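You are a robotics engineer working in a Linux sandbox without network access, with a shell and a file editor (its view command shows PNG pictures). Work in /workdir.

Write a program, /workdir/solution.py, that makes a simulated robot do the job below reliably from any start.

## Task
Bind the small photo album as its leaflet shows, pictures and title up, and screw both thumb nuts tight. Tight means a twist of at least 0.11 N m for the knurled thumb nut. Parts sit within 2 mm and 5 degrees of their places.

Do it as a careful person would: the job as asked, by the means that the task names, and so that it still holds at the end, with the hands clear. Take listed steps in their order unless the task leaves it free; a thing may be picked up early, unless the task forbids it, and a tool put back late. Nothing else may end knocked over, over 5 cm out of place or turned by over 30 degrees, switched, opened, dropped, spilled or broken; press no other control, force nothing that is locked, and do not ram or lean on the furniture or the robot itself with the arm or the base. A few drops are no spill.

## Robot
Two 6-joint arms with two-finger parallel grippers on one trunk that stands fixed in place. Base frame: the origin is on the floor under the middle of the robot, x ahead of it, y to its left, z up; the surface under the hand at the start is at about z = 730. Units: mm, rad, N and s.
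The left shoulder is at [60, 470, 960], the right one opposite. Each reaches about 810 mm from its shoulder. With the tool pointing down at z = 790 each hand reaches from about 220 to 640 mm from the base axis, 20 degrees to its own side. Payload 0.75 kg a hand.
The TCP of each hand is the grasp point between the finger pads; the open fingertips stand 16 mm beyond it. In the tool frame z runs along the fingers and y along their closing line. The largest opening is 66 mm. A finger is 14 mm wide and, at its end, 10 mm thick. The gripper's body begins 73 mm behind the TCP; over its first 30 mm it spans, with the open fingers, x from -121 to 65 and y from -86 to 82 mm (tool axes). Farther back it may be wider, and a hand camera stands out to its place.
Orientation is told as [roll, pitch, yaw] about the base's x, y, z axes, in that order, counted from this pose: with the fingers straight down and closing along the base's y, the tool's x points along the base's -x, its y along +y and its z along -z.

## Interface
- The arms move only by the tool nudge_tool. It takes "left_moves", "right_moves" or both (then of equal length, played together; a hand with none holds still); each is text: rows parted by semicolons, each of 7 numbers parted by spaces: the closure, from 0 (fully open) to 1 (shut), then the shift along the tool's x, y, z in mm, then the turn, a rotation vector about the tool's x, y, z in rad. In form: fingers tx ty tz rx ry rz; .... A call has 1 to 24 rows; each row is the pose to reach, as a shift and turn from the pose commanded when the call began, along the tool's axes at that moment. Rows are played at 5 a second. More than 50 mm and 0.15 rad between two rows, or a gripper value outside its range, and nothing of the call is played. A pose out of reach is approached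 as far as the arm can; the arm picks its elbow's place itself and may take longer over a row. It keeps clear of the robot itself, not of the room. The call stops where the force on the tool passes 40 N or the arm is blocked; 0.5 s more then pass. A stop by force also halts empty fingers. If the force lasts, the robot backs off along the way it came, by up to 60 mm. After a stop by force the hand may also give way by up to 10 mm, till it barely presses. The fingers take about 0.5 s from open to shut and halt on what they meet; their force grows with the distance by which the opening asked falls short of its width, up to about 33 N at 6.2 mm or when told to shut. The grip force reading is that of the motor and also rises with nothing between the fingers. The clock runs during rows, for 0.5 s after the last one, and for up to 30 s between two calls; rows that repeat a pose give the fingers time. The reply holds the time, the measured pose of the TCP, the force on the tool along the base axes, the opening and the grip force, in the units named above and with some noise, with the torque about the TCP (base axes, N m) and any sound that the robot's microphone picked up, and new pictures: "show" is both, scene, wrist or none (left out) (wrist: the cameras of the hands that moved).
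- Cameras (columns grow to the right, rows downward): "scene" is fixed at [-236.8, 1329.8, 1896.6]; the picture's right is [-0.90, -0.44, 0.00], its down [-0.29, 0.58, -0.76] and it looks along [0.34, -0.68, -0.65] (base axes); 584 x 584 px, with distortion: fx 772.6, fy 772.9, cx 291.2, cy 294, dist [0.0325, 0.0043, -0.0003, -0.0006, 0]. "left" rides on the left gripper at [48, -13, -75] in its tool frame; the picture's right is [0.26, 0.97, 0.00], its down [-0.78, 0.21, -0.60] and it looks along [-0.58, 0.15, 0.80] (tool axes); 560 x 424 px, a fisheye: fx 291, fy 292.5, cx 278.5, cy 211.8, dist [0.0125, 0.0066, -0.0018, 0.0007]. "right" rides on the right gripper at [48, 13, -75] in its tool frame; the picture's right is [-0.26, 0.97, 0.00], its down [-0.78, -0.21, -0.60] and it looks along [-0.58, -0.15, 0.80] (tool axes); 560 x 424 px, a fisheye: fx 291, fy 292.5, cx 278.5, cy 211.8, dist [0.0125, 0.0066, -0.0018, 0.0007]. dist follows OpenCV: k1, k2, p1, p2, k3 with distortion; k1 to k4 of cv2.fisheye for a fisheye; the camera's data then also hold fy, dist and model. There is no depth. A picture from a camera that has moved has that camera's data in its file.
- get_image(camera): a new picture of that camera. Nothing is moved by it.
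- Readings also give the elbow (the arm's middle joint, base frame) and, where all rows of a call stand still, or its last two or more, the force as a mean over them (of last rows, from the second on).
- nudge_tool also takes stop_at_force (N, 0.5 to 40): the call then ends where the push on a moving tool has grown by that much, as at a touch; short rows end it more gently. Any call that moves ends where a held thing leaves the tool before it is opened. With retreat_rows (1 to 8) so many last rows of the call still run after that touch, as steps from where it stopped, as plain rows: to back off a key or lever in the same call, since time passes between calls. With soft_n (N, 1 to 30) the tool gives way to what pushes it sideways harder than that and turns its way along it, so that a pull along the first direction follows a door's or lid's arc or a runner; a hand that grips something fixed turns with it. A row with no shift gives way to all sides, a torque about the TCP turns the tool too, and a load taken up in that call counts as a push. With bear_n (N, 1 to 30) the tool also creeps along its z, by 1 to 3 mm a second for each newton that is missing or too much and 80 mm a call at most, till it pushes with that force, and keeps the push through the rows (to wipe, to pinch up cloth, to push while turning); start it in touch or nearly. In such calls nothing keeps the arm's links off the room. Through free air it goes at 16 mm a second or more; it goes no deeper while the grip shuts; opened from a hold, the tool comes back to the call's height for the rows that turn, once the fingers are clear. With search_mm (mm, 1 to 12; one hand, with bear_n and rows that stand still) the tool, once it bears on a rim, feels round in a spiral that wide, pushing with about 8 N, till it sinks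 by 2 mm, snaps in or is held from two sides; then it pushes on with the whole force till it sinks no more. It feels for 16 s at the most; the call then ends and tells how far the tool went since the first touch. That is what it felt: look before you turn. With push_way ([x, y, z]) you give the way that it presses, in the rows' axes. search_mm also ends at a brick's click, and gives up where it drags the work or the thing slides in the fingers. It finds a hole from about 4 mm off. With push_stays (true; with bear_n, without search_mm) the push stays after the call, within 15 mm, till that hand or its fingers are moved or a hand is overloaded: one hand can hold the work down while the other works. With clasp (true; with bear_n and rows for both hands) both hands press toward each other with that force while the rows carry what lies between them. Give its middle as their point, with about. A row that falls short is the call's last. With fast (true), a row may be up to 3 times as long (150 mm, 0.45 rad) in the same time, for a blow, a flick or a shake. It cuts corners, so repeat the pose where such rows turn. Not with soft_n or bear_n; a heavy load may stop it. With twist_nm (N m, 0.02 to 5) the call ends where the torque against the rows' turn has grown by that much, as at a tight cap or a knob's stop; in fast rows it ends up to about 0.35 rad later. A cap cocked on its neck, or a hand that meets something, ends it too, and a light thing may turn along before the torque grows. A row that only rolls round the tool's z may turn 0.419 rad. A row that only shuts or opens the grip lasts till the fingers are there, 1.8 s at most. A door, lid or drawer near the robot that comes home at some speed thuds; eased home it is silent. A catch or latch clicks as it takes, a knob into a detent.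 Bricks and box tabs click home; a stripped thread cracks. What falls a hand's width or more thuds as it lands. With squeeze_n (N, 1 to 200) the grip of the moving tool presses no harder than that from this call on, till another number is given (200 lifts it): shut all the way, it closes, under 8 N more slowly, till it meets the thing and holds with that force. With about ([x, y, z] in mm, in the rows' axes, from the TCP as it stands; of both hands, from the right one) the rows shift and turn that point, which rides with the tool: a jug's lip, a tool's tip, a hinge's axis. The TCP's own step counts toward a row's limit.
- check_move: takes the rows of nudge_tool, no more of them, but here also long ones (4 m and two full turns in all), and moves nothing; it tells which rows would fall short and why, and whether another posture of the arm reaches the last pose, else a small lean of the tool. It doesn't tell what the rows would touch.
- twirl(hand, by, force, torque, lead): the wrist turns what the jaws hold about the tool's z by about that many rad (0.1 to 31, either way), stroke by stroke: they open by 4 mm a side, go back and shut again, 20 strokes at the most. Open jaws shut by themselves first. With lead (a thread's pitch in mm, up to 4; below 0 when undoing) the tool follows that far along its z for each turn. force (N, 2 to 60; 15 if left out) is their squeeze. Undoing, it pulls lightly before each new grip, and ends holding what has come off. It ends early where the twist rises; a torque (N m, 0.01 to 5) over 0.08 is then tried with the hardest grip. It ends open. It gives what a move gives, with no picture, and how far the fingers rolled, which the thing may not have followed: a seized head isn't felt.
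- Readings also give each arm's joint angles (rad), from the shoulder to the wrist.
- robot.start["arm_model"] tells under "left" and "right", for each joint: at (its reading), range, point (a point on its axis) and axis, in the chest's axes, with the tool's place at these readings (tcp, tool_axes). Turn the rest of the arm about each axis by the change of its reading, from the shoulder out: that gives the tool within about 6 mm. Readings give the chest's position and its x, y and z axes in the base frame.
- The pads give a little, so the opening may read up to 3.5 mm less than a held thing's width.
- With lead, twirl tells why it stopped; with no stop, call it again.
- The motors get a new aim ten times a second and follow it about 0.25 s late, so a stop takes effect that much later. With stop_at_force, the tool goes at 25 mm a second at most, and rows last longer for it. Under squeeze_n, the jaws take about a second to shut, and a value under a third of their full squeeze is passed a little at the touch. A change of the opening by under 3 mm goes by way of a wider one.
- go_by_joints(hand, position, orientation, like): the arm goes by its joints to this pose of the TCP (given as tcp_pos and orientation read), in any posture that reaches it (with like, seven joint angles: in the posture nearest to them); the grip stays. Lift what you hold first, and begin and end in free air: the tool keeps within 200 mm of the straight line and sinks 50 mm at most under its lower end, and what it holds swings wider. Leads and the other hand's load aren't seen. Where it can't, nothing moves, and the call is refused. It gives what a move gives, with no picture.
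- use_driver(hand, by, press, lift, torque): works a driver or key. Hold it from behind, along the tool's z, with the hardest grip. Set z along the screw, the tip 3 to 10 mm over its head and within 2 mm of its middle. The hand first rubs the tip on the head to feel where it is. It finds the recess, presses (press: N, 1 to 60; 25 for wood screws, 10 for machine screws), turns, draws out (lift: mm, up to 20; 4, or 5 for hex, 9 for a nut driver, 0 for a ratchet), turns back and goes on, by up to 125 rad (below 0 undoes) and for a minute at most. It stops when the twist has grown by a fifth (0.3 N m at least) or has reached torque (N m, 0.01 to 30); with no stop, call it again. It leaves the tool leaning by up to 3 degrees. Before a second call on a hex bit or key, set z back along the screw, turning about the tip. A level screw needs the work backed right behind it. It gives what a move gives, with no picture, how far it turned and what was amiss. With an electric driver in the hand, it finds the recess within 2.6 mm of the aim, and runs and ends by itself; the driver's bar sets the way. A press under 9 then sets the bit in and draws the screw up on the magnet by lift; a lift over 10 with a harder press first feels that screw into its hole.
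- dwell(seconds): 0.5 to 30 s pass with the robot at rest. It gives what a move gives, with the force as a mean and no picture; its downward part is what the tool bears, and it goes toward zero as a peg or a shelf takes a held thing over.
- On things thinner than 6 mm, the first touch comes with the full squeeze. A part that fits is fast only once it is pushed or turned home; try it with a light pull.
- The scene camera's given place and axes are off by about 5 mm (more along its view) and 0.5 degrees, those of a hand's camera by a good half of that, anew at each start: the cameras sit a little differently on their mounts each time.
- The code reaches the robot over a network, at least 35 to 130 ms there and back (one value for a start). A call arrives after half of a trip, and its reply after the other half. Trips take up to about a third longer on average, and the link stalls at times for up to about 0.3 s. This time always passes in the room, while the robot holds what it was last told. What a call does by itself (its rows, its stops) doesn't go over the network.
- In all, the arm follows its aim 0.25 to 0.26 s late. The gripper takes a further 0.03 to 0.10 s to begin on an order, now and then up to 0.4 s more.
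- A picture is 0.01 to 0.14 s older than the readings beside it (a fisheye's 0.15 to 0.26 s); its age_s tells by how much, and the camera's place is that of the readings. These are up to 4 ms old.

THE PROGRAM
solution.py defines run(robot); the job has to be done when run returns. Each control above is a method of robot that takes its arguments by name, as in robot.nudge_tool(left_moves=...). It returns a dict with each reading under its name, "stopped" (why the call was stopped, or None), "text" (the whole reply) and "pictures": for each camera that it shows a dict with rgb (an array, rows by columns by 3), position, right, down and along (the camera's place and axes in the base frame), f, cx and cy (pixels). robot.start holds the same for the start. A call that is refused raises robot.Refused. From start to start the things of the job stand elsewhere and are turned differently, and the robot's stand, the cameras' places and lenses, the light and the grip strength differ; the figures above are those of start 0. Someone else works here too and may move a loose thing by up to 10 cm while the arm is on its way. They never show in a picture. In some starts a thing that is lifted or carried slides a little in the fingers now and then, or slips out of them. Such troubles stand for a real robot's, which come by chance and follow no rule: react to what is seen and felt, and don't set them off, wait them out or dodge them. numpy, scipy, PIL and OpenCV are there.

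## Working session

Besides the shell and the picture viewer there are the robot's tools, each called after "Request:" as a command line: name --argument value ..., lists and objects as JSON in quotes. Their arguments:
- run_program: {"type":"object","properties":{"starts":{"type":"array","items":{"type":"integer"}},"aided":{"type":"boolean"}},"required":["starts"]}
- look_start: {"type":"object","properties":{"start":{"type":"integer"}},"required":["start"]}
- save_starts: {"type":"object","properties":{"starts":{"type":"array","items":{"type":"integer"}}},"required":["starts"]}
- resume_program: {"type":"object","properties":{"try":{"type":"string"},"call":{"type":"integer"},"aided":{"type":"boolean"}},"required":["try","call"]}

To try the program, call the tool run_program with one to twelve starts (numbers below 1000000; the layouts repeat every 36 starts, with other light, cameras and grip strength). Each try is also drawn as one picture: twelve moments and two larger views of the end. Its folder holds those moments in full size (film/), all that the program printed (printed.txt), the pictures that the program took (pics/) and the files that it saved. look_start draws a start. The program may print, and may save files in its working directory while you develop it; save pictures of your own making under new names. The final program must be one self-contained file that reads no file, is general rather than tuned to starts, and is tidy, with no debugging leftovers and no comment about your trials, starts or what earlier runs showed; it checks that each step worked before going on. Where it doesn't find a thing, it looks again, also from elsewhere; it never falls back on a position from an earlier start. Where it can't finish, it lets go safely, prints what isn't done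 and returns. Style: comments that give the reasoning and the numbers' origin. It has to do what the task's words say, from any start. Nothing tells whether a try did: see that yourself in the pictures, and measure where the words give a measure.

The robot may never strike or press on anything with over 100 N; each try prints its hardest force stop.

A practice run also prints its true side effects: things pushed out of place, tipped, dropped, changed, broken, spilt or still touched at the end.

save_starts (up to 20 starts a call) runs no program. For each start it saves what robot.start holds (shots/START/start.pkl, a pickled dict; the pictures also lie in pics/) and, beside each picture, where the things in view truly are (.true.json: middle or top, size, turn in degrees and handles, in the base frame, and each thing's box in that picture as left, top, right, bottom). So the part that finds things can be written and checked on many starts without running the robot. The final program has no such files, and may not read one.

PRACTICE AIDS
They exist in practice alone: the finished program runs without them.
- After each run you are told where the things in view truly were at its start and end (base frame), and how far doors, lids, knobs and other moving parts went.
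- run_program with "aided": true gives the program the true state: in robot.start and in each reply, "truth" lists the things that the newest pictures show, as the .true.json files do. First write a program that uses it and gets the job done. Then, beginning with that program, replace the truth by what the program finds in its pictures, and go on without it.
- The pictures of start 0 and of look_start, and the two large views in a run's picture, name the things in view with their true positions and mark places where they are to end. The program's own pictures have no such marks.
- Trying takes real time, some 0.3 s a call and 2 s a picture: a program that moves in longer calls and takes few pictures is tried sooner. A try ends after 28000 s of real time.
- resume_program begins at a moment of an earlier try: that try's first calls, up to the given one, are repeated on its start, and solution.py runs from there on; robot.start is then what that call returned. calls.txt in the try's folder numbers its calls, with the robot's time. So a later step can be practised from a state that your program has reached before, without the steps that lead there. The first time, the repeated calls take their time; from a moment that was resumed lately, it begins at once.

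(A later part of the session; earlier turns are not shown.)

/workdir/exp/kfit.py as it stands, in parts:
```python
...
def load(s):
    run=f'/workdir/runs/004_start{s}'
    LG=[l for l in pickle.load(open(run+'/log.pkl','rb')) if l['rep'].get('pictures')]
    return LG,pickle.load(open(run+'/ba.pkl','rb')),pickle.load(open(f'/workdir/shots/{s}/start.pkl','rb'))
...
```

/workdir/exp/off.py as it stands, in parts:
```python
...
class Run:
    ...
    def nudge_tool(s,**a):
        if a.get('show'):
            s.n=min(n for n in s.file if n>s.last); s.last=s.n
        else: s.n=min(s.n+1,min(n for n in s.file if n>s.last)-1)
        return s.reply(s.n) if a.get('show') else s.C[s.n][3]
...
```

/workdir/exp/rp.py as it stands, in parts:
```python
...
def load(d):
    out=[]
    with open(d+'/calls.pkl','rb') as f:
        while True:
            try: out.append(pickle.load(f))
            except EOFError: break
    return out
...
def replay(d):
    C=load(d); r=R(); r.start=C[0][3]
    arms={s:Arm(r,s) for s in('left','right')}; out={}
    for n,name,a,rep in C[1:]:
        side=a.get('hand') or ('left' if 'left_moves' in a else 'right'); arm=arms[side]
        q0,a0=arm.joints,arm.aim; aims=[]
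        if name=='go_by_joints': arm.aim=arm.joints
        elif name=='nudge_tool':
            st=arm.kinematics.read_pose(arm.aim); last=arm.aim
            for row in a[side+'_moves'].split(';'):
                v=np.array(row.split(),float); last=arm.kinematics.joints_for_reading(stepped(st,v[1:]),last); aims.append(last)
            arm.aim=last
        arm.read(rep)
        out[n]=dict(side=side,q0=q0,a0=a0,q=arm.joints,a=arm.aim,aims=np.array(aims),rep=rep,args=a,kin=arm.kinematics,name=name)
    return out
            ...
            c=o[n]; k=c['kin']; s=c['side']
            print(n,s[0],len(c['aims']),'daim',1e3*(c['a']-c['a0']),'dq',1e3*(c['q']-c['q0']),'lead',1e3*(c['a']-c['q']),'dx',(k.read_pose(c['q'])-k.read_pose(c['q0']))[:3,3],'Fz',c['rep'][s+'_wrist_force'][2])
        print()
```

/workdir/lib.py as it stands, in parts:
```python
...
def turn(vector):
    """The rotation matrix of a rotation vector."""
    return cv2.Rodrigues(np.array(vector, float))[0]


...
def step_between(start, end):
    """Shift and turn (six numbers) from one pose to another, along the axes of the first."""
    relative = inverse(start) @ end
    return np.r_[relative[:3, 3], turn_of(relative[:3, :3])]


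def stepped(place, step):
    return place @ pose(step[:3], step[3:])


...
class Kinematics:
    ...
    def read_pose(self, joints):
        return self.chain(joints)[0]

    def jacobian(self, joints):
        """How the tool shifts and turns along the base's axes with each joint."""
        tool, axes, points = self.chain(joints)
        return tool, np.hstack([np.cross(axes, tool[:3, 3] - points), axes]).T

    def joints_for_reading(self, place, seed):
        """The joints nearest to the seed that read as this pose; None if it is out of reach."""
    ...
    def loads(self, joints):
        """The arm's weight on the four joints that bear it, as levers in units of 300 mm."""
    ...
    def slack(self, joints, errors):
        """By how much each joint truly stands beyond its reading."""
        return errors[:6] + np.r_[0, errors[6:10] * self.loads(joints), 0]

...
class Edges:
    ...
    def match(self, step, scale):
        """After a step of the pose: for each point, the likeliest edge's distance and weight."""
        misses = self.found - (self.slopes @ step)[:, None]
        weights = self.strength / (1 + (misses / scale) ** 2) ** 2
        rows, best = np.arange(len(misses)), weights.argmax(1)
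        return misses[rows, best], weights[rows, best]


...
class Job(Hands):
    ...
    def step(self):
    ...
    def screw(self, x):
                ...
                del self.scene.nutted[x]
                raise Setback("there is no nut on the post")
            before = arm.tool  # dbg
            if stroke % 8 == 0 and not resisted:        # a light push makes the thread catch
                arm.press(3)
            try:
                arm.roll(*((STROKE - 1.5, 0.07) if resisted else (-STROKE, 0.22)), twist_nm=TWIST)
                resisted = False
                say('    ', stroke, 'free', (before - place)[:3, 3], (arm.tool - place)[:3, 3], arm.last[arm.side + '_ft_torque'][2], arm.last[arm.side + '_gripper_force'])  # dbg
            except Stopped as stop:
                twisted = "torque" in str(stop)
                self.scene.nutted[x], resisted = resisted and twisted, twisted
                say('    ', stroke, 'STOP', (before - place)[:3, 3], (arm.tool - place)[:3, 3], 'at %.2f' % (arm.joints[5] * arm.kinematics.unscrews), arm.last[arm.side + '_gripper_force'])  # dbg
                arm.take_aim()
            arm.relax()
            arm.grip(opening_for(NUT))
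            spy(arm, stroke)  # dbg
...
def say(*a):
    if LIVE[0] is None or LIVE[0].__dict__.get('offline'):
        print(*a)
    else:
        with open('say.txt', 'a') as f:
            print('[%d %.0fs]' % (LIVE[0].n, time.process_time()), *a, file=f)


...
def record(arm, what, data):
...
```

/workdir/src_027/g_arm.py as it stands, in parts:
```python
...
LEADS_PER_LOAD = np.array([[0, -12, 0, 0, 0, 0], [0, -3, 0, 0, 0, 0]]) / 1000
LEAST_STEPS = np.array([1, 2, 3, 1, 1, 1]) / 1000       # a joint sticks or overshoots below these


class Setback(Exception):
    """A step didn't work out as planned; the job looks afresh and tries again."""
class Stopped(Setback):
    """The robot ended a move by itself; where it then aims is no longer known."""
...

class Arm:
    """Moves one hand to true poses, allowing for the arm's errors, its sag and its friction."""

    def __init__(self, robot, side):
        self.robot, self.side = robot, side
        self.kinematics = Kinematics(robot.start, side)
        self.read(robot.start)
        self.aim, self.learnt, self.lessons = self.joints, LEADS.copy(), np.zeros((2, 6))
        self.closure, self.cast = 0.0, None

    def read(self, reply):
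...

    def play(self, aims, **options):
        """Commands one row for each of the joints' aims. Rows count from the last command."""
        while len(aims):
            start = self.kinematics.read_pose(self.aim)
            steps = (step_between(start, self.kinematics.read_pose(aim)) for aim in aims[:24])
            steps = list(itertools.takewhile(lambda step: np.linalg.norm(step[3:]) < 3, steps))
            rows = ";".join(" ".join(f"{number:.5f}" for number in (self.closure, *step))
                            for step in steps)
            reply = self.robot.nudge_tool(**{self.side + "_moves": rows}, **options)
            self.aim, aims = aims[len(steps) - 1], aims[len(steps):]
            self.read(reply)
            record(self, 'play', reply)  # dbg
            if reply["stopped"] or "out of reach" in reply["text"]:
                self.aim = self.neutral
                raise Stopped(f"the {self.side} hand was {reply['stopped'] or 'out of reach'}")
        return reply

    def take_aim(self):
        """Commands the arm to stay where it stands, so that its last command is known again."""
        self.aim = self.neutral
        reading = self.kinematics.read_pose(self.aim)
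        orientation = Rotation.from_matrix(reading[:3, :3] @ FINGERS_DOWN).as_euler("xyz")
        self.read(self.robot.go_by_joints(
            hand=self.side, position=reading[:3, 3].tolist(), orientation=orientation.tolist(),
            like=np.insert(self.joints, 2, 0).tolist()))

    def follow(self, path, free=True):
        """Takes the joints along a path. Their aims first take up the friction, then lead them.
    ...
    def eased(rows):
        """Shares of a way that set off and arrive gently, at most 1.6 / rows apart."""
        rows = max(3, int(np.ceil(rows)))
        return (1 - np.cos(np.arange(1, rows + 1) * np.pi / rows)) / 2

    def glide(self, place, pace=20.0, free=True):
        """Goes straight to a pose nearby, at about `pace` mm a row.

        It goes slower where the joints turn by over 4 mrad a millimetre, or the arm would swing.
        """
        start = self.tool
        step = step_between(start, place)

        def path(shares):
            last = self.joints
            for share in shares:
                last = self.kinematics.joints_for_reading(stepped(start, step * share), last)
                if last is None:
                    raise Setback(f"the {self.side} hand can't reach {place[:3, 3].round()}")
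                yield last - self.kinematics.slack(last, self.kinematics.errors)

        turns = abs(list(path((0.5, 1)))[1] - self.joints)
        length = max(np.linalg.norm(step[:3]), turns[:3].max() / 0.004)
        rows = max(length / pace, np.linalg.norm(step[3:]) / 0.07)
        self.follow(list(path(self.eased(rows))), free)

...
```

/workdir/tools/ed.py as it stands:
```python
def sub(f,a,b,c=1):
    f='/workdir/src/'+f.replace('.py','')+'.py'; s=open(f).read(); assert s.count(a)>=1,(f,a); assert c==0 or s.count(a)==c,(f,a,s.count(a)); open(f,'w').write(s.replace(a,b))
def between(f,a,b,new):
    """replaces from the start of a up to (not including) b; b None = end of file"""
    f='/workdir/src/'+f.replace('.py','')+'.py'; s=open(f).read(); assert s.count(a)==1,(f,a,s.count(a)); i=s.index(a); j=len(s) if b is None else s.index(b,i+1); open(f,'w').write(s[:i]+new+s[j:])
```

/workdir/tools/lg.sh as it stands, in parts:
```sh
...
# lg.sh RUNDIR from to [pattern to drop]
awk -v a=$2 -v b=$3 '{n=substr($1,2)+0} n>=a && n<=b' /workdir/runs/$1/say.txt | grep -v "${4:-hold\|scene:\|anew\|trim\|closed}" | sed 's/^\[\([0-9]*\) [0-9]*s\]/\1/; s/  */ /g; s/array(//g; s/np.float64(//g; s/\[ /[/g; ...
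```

```bash
cd /workdir/exp; cat > k1.py <<'EOF'
from rp import *
import glob
np.set_printoptions(precision=3,suppress=True,linewidth=200)
for d in ['028_start19','028_start56','029_start32']:
    o=replay('/workdir/runs/'+d)
    for side in ('left','right'):
        X=[];T=[];L=[]
        for n,c in o.items():
            if c['side']!=side or c['name']!='nudge_tool' or c['rep']['stopped'] or len(c['aims'])<2: continue
            if abs(c['a']-c['q']).max()>0.2: continue
            J=c['kin'].jacobian(c['q'])[1]
            W=np.r_[c['rep'][side+'_wrist_force'],np.array(c['rep'][side+'_ft_torque'])*1000]
            T.append(J.T@W/1000); X.append(c['a']-c['q']); L.append(np.r_[0,c['kin'].loads(c['q']),0])
        X,T,L=map(np.array,(X,T,L))
        out=[]
        for j in range(6):
            A=np.c_[X[:,j],L[:,j],np.ones(len(X))]
            w=np.ones(len(X))
            for it in range(8):
                p=np.linalg.lstsq(A*w[:,None],T[:,j]*w,rcond=None)[0]; r=T[:,j]-A@p; w=1/np.sqrt(1+(r/(2*np.median(abs(r))+1e-6))**2)
            out.append('%7.1f(%5.2f %5.2f r%.2f sdx%.0f)'%(*p,np.median(abs(r)),1e3*X[:,j].std()))
        print(d,side[0],len(X),*out)
EOF
python k1.py; python - <<'EOF'
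import json,glob
for k in (19,):
  for f in glob.glob(f'/workdir/shots/{k}/pics/*.true.json'):
    d=json.load(open(f))
    d=d if isinstance(d,list) else d.get('things',d)
    print(f,sorted(set(t['name'] for t in d if 'mailer' not in t['name'])))
    print([t for t in d if 'spacer'==t['name'][-6:]][:1])
EOF
```

```text
028_start19 l 95     4.3( 0.00  0.01 r0.24 sdx12)   -14.2( 0.22 -0.32 r1.06 sdx21)   -48.4( 0.67 -0.00 r1.58 sdx18)    -0.3(-0.13  0.03 r0.12 sdx12)   -14.5( 0.46  0.30 r1.14 sdx15)     0.5( 0.00 -0.00 r0.02 sdx11)
028_start19 r 42  -111.5( 0.00  0.21 r0.22 sdx16)     3.5( 0.61 -0.73 r0.63 sdx12)  -235.1(-0.05  0.45 r0.88 sdx7)   -28.5(-1.02  0.03 r0.25 sdx14)    15.5(-0.73  0.62 r0.83 sdx6)    -1.8( 0.00  0.01 r0.02 sdx8)
028_start56 l 59   -22.3( 0.00 -0.10 r0.23 sdx7)   -28.9( 0.25 -0.23 r0.76 sdx17)   -89.6(-1.81  2.47 r1.19 sdx12)    -3.2( 0.24 -0.07 r0.12 sdx11)   -33.4(-1.37  0.43 r0.92 sdx12)     0.5( 0.00 -0.00 r0.02 sdx10)
028_start56 r 42  -137.1( 0.00  0.38 r0.27 sdx29)    10.8( 0.17 -0.06 r0.50 sdx12)  -247.9( 5.35 -4.18 r0.69 sdx9)    -8.7( 0.14 -0.06 r0.16 sdx14)  -114.7(-0.58  0.54 r1.05 sdx8)    -0.1( 0.00 -0.00 r0.03 sdx8)
029_start32 l 179    -0.7( 0.00  0.05 r0.24 sdx4)   -48.0(-0.08  0.06 r0.97 sdx20)  -100.4( 4.99 -3.58 r1.24 sdx10)    -2.2(-0.34 -0.01 r0.10 sdx9)   -25.9( 0.18 -0.13 r0.76 sdx9)    -0.6( 0.00 -0.00 r0.02 sdx7)
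029_start32 r 75   -25.5( 0.00  0.12 r0.22 sdx7)   -43.3( 0.16 -0.24 r1.02 sdx18)  -221.1( 8.63 -7.43 r0.99 sdx7)    -5.4(-0.08 -0.06 r0.09 sdx9)   -29.8(-2.08  0.14 r1.00 sdx4)     0.0( 0.00  0.00 r0.02 sdx8)
/workdir/shots/19/pics/000_scene.true.json ['album back cover', 'album front cover', 'album spacer', 'blue album page', 'green album page', 'knurled thumb nut', 'orange album page', 'page rest', 'spacer rest', 'yellow album page']
[{'name': 'album spacer', 'centre': [309.0, 202.0, 747.0], 'size': [170.0, 15.0, 3.0], 'yaw': -78.0, 'tilt': 0, 'foot_top_z': [746.0, 749.0], 'box': [151, 225, 226, 280]}]
/workdir/shots/19/pics/000_right.true.json ['album back cover', 'album front cover', 'album spacer', 'blue album page', 'green album page', 'knurled thumb nut', 'orange album page', 'page rest', 'spacer rest', 'yellow album page']
[{'name': 'album spacer', 'centre': [309.0, 202.0, 747.0], 'size': [170.0, 15.0, 3.0], 'yaw': -78.0, 'tilt': 0, 'foot_top_z': [746.0, 749.0], 'box': [504, -56, 581, 20]}]
/workdir/shots/19/pics/000_left.true.json ['album back cover', 'album front cover', 'album spacer', 'blue album page', 'green album page', 'knurled thumb nut', 'orange album page', 'page rest', 'spacer rest', 'yellow album page']
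[{'name': 'album spacer', 'centre': [309.0, 202.0, 747.0], 'size': [170.0, 15.0, 3.0], 'yaw': -78.0, 'tilt': 0, 'foot_top_z': [746.0, 749.0], 'box': [292, 62, 420, 93]}]
```

```bash
cd /workdir/exp; cat > k2.py <<'EOF'
from rp import *
import re
np.set_printoptions(precision=2,suppress=True,linewidth=220)
for d in ['028_start19','028_start56','028_start60','028_start92','029_start32']:
    o=replay('/workdir/runs/'+d)
    ns=[int(re.match(r'\[(\d+)',l).group(1)) for l in open('/workdir/runs/'+d+'/say.txt') if ' pull ' in l or ' arc ' in l]
    for n in ns[1:7:2]:
        c=o[n]; side=c['side']; J=c['kin'].jacobian(c['q'])[1]
        W=np.r_[c['rep'][side+'_wrist_force'],np.array(c['rep'][side+'_ft_torque'])*1000]
        print(d[-2:],n,side[0],'lead',(1e3*(c['a']-c['q'])).round(),'tau',-J.T@W/1000,'tauF',-J[:3].T@W[:3]/1000,'M',W[3:]/1000)
EOF
python k2.py
```

```text
19 120 r lead [-31. -10.  11. -22.  -6. -22.] tau [-3.59 -0.12  1.3  -1.25 -0.67 -0.27] tauF [-3.93 -0.04  1.39 -1.   -0.89 -0.  ] M [-0.11  0.06 -0.34]
19 122 r lead [-56. -17.   7. -42. -14. -27.] tau [-6.66 -0.    2.04 -2.32 -1.48 -0.51] tauF [-7.26  0.19  2.23 -1.9  -1.88 -0.  ] M [-0.24  0.15 -0.6 ]
56 82 r lead [-30.   2. -13. -30.  -6.   3.] tau [-4.32 -0.55 -1.36 -0.3  -1.27 -0.13] tauF [-4.6  -0.6  -1.42 -0.15 -1.53  0.  ] M [-0.08 -0.08 -0.28]
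56 84 r lead [-57.   9. -15. -38. -19.   3.] tau [-9.11 -0.28 -3.2  -0.59 -3.4  -0.23] tauF [-9.46 -0.26 -3.18 -0.35 -3.62  0.  ] M [-0.03  0.01 -0.35]
56 87 r lead [-125.    7.  -14.  -48.  -17.   -7.] tau [-14.29   0.07  -3.46  -1.96  -4.62  -0.41] tauF [-14.91   0.09  -3.44  -1.48  -4.96   0.  ] M [ 0.04  0.03 -0.62]
60 177 r lead [-22. -14.  16. -19. -11.  -2.] tau [-2.04 -0.04  4.   -1.38  1.12  0.  ] tauF [-2.22 -0.09  3.94 -1.39  0.83 -0.  ] M [-0.14 -0.18 -0.18]
60 179 r lead [-46.  -7.  13. -38.  -9.  -1.] tau [-5.28  0.12  5.91 -2.34  0.45 -0.05] tauF [-5.31  0.12  5.91 -2.27  0.49 -0.  ] M [ 0.06  0.05 -0.03]
92 83 r lead [-16.   7. -12. -26.  -6. -29.] tau [-3.41 -0.43 -2.95 -0.22 -1.56 -0.59] tauF [-4.34 -0.43 -2.96  0.28 -2.26  0.  ] M [-0.21 -0.03 -0.93]
92 85 r lead [-18.   2.  -9. -22.  -4. -48.] tau [-4.78 -1.4  -4.17 -0.24 -2.25 -0.79] tauF [-5.78 -1.3  -4.08  0.   -2.95  0.  ] M [-0.35  0.04 -1.  ]
92 88 r lead [-30.  -1.  -7. -23.  -9. -46.] tau [-6.16 -1.8  -4.38 -0.58 -2.75 -0.66] tauF [-6.97 -1.7  -4.28 -0.47 -3.25  0.  ] M [-0.25  0.05 -0.81]
32 238 r lead [-20. -14.  11.  -6.  -1.   3.] tau [-1.36  0.34  3.3  -1.22  1.69  0.15] tauF [-1.17  0.3   3.26 -1.31  1.81 -0.  ] M [ 0.04 -0.02  0.19]
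```

```bash
cd /workdir/exp; cat > w1.py <<'EOF'
import json,glob,numpy as np
# all spacer/page pairs that overlap in plan, from the saved true places
for k in range(36):
    T={}
    for f in glob.glob(f'/workdir/shots/{k}/pics/*.true.json'):
        d=json.load(open(f)); d=d if isinstance(d,list) else d.get('things',d)
        for t in d: T[(t['name'],tuple(t['centre']))]=t
    T=list(T.values())
    for p in T:
        if not (p['name'].endswith('album page') or 'front cover' in p['name']): continue
        a=np.radians(p['yaw']); R=np.array([[np.cos(a),np.sin(a)],[-np.sin(a),np.cos(a)]])
        for s in T:
            if s['name']!='album spacer': continue
            c=R@(np.array(s['centre'][:2])-p['centre'][:2]); b=np.radians(s['yaw']-p['yaw'])
            pts=c+np.array([(x,y) for x in np.arange(-85,86,2.) for y in(-7,0,7)])@np.array([[np.cos(b),np.sin(b)],[-np.sin(b),np.cos(b)]])
            n=((abs(pts[:,0])<81)&(pts[:,1]>-27)&(pts[:,1]<8.5)).sum()
            flat=s['tilt']==0 and p['tilt']==0 and s['centre'][2]<=p['centre'][2]-3
            if n and not flat and abs(s['centre'][2]-p['centre'][2])<16: print(k,p['name'][:6],'tilt',p['tilt'],p['foot_top_z'],'| sp',c.round(),round((np.degrees(b)+90)%180-90),'tilt',s['tilt'],s['foot_top_z'],'n',n)
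EOF
python w1.py
```

```text
0 blue a tilt 4 [744.0, 756.0] | sp [100.   4.] 15 tilt 0 [746.0, 749.0] n 99
0 blue a tilt 4 [744.0, 756.0] | sp [ 12. -34.] -26 tilt 3 [743.0, 754.0] n 103
1 yellow tilt 8 [730.0, 760.0] | sp [-92.  -3.] 13 tilt 8 [740.0, 768.0] n 61
3 yellow tilt 2 [745.0, 755.0] | sp [ 66. -66.] -90 tilt 0 [746.0, 749.0] n 51
4 blue a tilt 2 [745.0, 756.0] | sp [-47.   3.] -22 tilt 2 [744.0, 753.0] n 136
4 yellow tilt 3 [743.0, 756.0] | sp [-95.  59.] -59 tilt 0 [746.0, 749.0] n 39
5 yellow tilt 9 [733.0, 764.0] | sp [72. 22.] 48 tilt 9 [740.0, 770.0] n 72
5 yellow tilt 9 [733.0, 764.0] | sp [ 8. 46.] 73 tilt 9 [736.0, 765.0] n 54
8 yellow tilt 7 [730.0, 754.0] | sp [96. 16.] 79 tilt 0 [746.0, 749.0] n 1
10 orange tilt 15 [730.0, 763.0] | sp [ 17. -25.] -55 tilt 15 [730.0, 765.0] n 66
11 yellow tilt 5 [732.0, 754.0] | sp [35. 32.] -34 tilt 0 [730.0, 733.0] n 21
12 blue a tilt 6 [734.0, 758.0] | sp [ -4. -23.] -11 tilt 6 [733.0, 753.0] n 145
12 yellow tilt 7 [736.0, 754.0] | sp [-55. -11.] 65 tilt 6 [730.0, 750.0] n 59
13 blue a tilt 5 [746.0, 756.0] | sp [42. 13.] 4 tilt 0 [746.0, 750.0] n 72
15 yellow tilt 5 [733.0, 755.0] | sp [ 39. -15.] -26 tilt 0 [730.0, 733.0] n 121
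18 yellow tilt 12 [730.0, 766.0] | sp [ 36. -59.] 41 tilt 0 [746.0, 749.0] n 19
18 yellow tilt 12 [730.0, 766.0] | sp [  7. -25.] 41 tilt 0 [746.0, 749.0] n 81
19 yellow tilt 14 [734.0, 756.0] | sp [-68.  45.] -70 tilt 16 [735.0, 784.0] n 57
20 yellow tilt 7 [736.0, 756.0] | sp [ 54. -11.] -63 tilt 7 [730.0, 755.0] n 60
22 blue a tilt 6 [739.0, 762.0] | sp [ -5. -44.] -14 tilt 0 [746.0, 749.0] n 23
22 blue a tilt 6 [739.0, 762.0] | sp [-53.  17.] 18 tilt 0 [746.0, 749.0] n 16
22 yellow tilt 1 [732.0, 740.0] | sp [16. 34.] -59 tilt 0 [730.0, 733.0] n 63
23 yellow tilt 8 [733.0, 764.0] | sp [ 59. -36.] -28 tilt 8 [740.0, 768.0] n 99
24 blue a tilt 4 [735.0, 753.0] | sp [59.  8.] 70 tilt 5 [746.0, 750.0] n 57
24 yellow tilt 11 [730.0, 769.0] | sp [ 4. 50.] -75 tilt 0 [746.0, 749.0] n 57
26 yellow tilt 3 [744.0, 757.0] | sp [-46.   4.] -51 tilt 0 [746.0, 749.0] n 69
27 blue a tilt 2 [745.0, 755.0] | sp [-51.  21.] 38 tilt 2 [746.0, 753.0] n 26
27 blue a tilt 2 [745.0, 755.0] | sp [ 49. -20.] 64 tilt 0 [746.0, 749.0] n 59
27 blue a tilt 2 [745.0, 755.0] | sp [ 78. -43.] 54 tilt 0 [746.0, 749.0] n 1
28 yellow tilt 16 [730.0, 772.0] | sp [-11. -56.] -37 tilt 16 [730.0, 743.0] n 56
28 yellow tilt 16 [730.0, 772.0] | sp [-26.  38.] -44 tilt 4 [743.0, 759.0] n 65
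29 yellow tilt 0 [746.0, 751.0] | sp [-35. -91.] 68 tilt 2 [730.0, 739.0] n 26
30 blue a tilt 3 [745.0, 758.0] | sp [-13.  -8.] 83 tilt 0 [746.0, 749.0] n 53
30 blue a tilt 3 [745.0, 758.0] | sp [-43.  -7.] 79 tilt 0 [746.0, 749.0] n 54
30 blue a tilt 3 [745.0, 758.0] | sp [-85.   2.] 79 tilt 0 [746.0, 749.0] n 10
30 yellow tilt 9 [730.0, 757.0] | sp [45. 42.] -37 tilt 0 [730.0, 733.0] n 2
31 blue a tilt 21 [730.0, 763.0] | sp [ 68. -14.] 6 tilt 0 [746.0, 749.0] n 133
31 yellow tilt 4 [744.0, 758.0] | sp [-42.  -1.] 20 tilt 0 [746.0, 749.0] n 102
32 yellow tilt 2 [746.0, 756.0] | sp [-50.  63.] -40 tilt 0 [746.0, 749.0] n 5
32 yellow tilt 2 [746.0, 756.0] | sp [ 2. 41.] -42 tilt 2 [750.0, 754.0] n 57
33 yellow tilt 1 [746.0, 755.0] | sp [ 9. 73.] 54 tilt 5 [747.0, 764.0] n 8
33 yellow tilt 1 [746.0, 755.0] | sp [61.  3.] 61 tilt 0 [746.0, 749.0] n 60
34 blue a tilt 4 [742.0, 758.0] | sp [31. 31.] -88 tilt 0 [746.0, 749.0] n 53
34 yellow tilt 2 [746.0, 756.0] | sp [34.  8.] 55 tilt 0 [746.0, 749.0] n 66
```

```bash
cd /workdir; cp -r src src_029; cat tools/ed.py; cat build.py; PYTHONPATH=tools python - <<'EOF'
from ed import *
# ---- arms: shared command, paths, forces
sub('g_arm','''LEAST_STEPS = np.array([1, 2, 3, 1, 1, 1]) / 1000       # a joint sticks or overshoots below these
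''','''LEAST_STEPS = np.array([1, 2, 3, 1, 1, 1]) / 1000       # a joint sticks or overshoots below these
STIFFNESS = np.array([120, 250, 300, 45, 160, 15]) * 1000.0     # N mm for each rad of lead, measured
''')
sub('g_arm','''class Arm:
''','''def command(moves, **options):
    """Plays, in one call, a row for each of the joints' aims that `moves` gives for an arm."""
    rows = {arm.side + "_moves": ";".join(
        " ".join(f"{number:.5f}" for number in (arm.closure, *step)) for step in arm.steps_to(aims))
        for arm, aims in moves.items()}
    reply = next(iter(moves)).robot.nudge_tool(**rows, **options)
    stop = reply["stopped"] or "out of reach" in reply["text"] and "out of reach"
    for arm, aims in moves.items():
        arm.read(reply)
        arm.aim = arm.neutral if stop else aims[-1]
        record(arm, 'play', reply)  # dbg
    if stop:
        raise Stopped(f"the arm was {stop}")
    return reply


class Arm:
''')
between('g_arm','    def play(self, aims, **options):','    def take_aim(self):','''    def joints_along(self, places):
        """The readings that take the tool through poses, each of them near the one before."""
        path, last = [], self.joints
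        for place in places:
            last = self.kinematics.joints_for_reading(place, last)
            if last is None:
                raise Setback(f"the {self.side} hand can't reach {place[:3, 3].round()}")
            path.append(last - self.kinematics.slack(last, self.kinematics.errors))
        return path

    def strain(self, joints, force, point):
        """By how much more the aims must lead for the hand to exert a force at a point."""
        tool, jacobian = self.kinematics.jacobian(joints)
        return np.r_[force, np.cross(point - tool[:3, 3], force)] @ jacobian / STIFFNESS

    def steps_to(self, aims):
        """Rows count from the last command."""
        start = self.kinematics.read_pose(self.aim)
        return [step_between(start, self.kinematics.read_pose(aim)) for aim in aims]

    def play(self, aims, **options):
        """Commands the joints' aims. A call takes 24 rows, and their turns are under a half turn."""
        while len(aims):
            count = np.cumprod([np.linalg.norm(step[3:]) < 3 for step in self.steps_to(aims[:24])]).sum()
            reply, aims = command({self: aims[:count]}, **options), aims[count:]
        return reply

''')
between('g_arm','''        def path(shares):
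            last = self.joints''','''        length = max(np.linalg.norm(step[:3])''','''        def path(shares):
            return self.joints_along(stepped(start, step * share) for share in shares)

        turns = abs(path((0.5, 1))[1] - self.joints)
''')
sub('g_arm','self.follow(list(path(self.eased(rows))), free)','self.follow(path(self.eased(rows)), free)')
EOF
sed -n '/def glide/,/def sink/p' src/g_arm.py; grep -n "Stopped\|str(stop)" src/*.py | head -20
```

```text
def sub(f,a,b,c=1):
    f='/workdir/src/'+f.replace('.py','')+'.py'; s=open(f).read(); assert s.count(a)>=1,(f,a); assert c==0 or s.count(a)==c,(f,a,s.count(a)); open(f,'w').write(s.replace(a,b))
def between(f,a,b,new):
    """replaces from the start of a up to (not including) b; b None = end of file"""
    f='/workdir/src/'+f.replace('.py','')+'.py'; s=open(f).read(); assert s.count(a)==1,(f,a,s.count(a)); i=s.index(a); j=len(s) if b is None else s.index(b,i+1); open(f,'w').write(s[:i]+new+s[j:])
"""build.py [final] [extra.py]: concatenate src/*.py into solution.py; 'final' strips lines ending '# dbg' and dbg files."""
import glob,sys
final='final' in sys.argv
parts=[open(f).read().strip('\n') for f in sorted(glob.glob('/workdir/src/*.py')) if not(final and 'dbg' in f)]
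parts+=[open(f).read() for f in sys.argv[1:] if f.endswith('.py')]
s='\n\n\n'.join(parts)+'\n'
if final: s=''.join(l for l in s.splitlines(True) if not l.rstrip().endswith('# dbg'))
open('/workdir/'+('lib.py' if 'lib' in sys.argv else 'solution.py'),'w').write(s)
    def glide(self, place, pace=20.0, free=True):
        """Goes straight to a pose nearby, at about `pace` mm a row.

        It goes slower where the joints turn by over 4 mrad a millimetre, or the arm would swing.
        """
        start = self.tool
        step = step_between(start, place)

        def path(shares):
            return self.joints_along(stepped(start, step * share) for share in shares)

        turns = abs(path((0.5, 1))[1] - self.joints)
        length = max(np.linalg.norm(step[:3]), turns[:3].max() / 0.004)
        rows = max(length / pace, np.linalg.norm(step[3:]) / 0.07)
        self.follow(path(self.eased(rows)), free)

    def sink(self, depth, pace):
src/g_arm.py:17:class Stopped(Setback):
src/g_arm.py:43:        raise Stopped(f"the arm was {stop}")
src/k_job.py:95:        except Stopped:     # the fingers have scraped along what is beneath them
src/k_job.py:399:            except Stopped as stop:
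src/k_job.py:400:                twisted = "torque" in str(stop)
```

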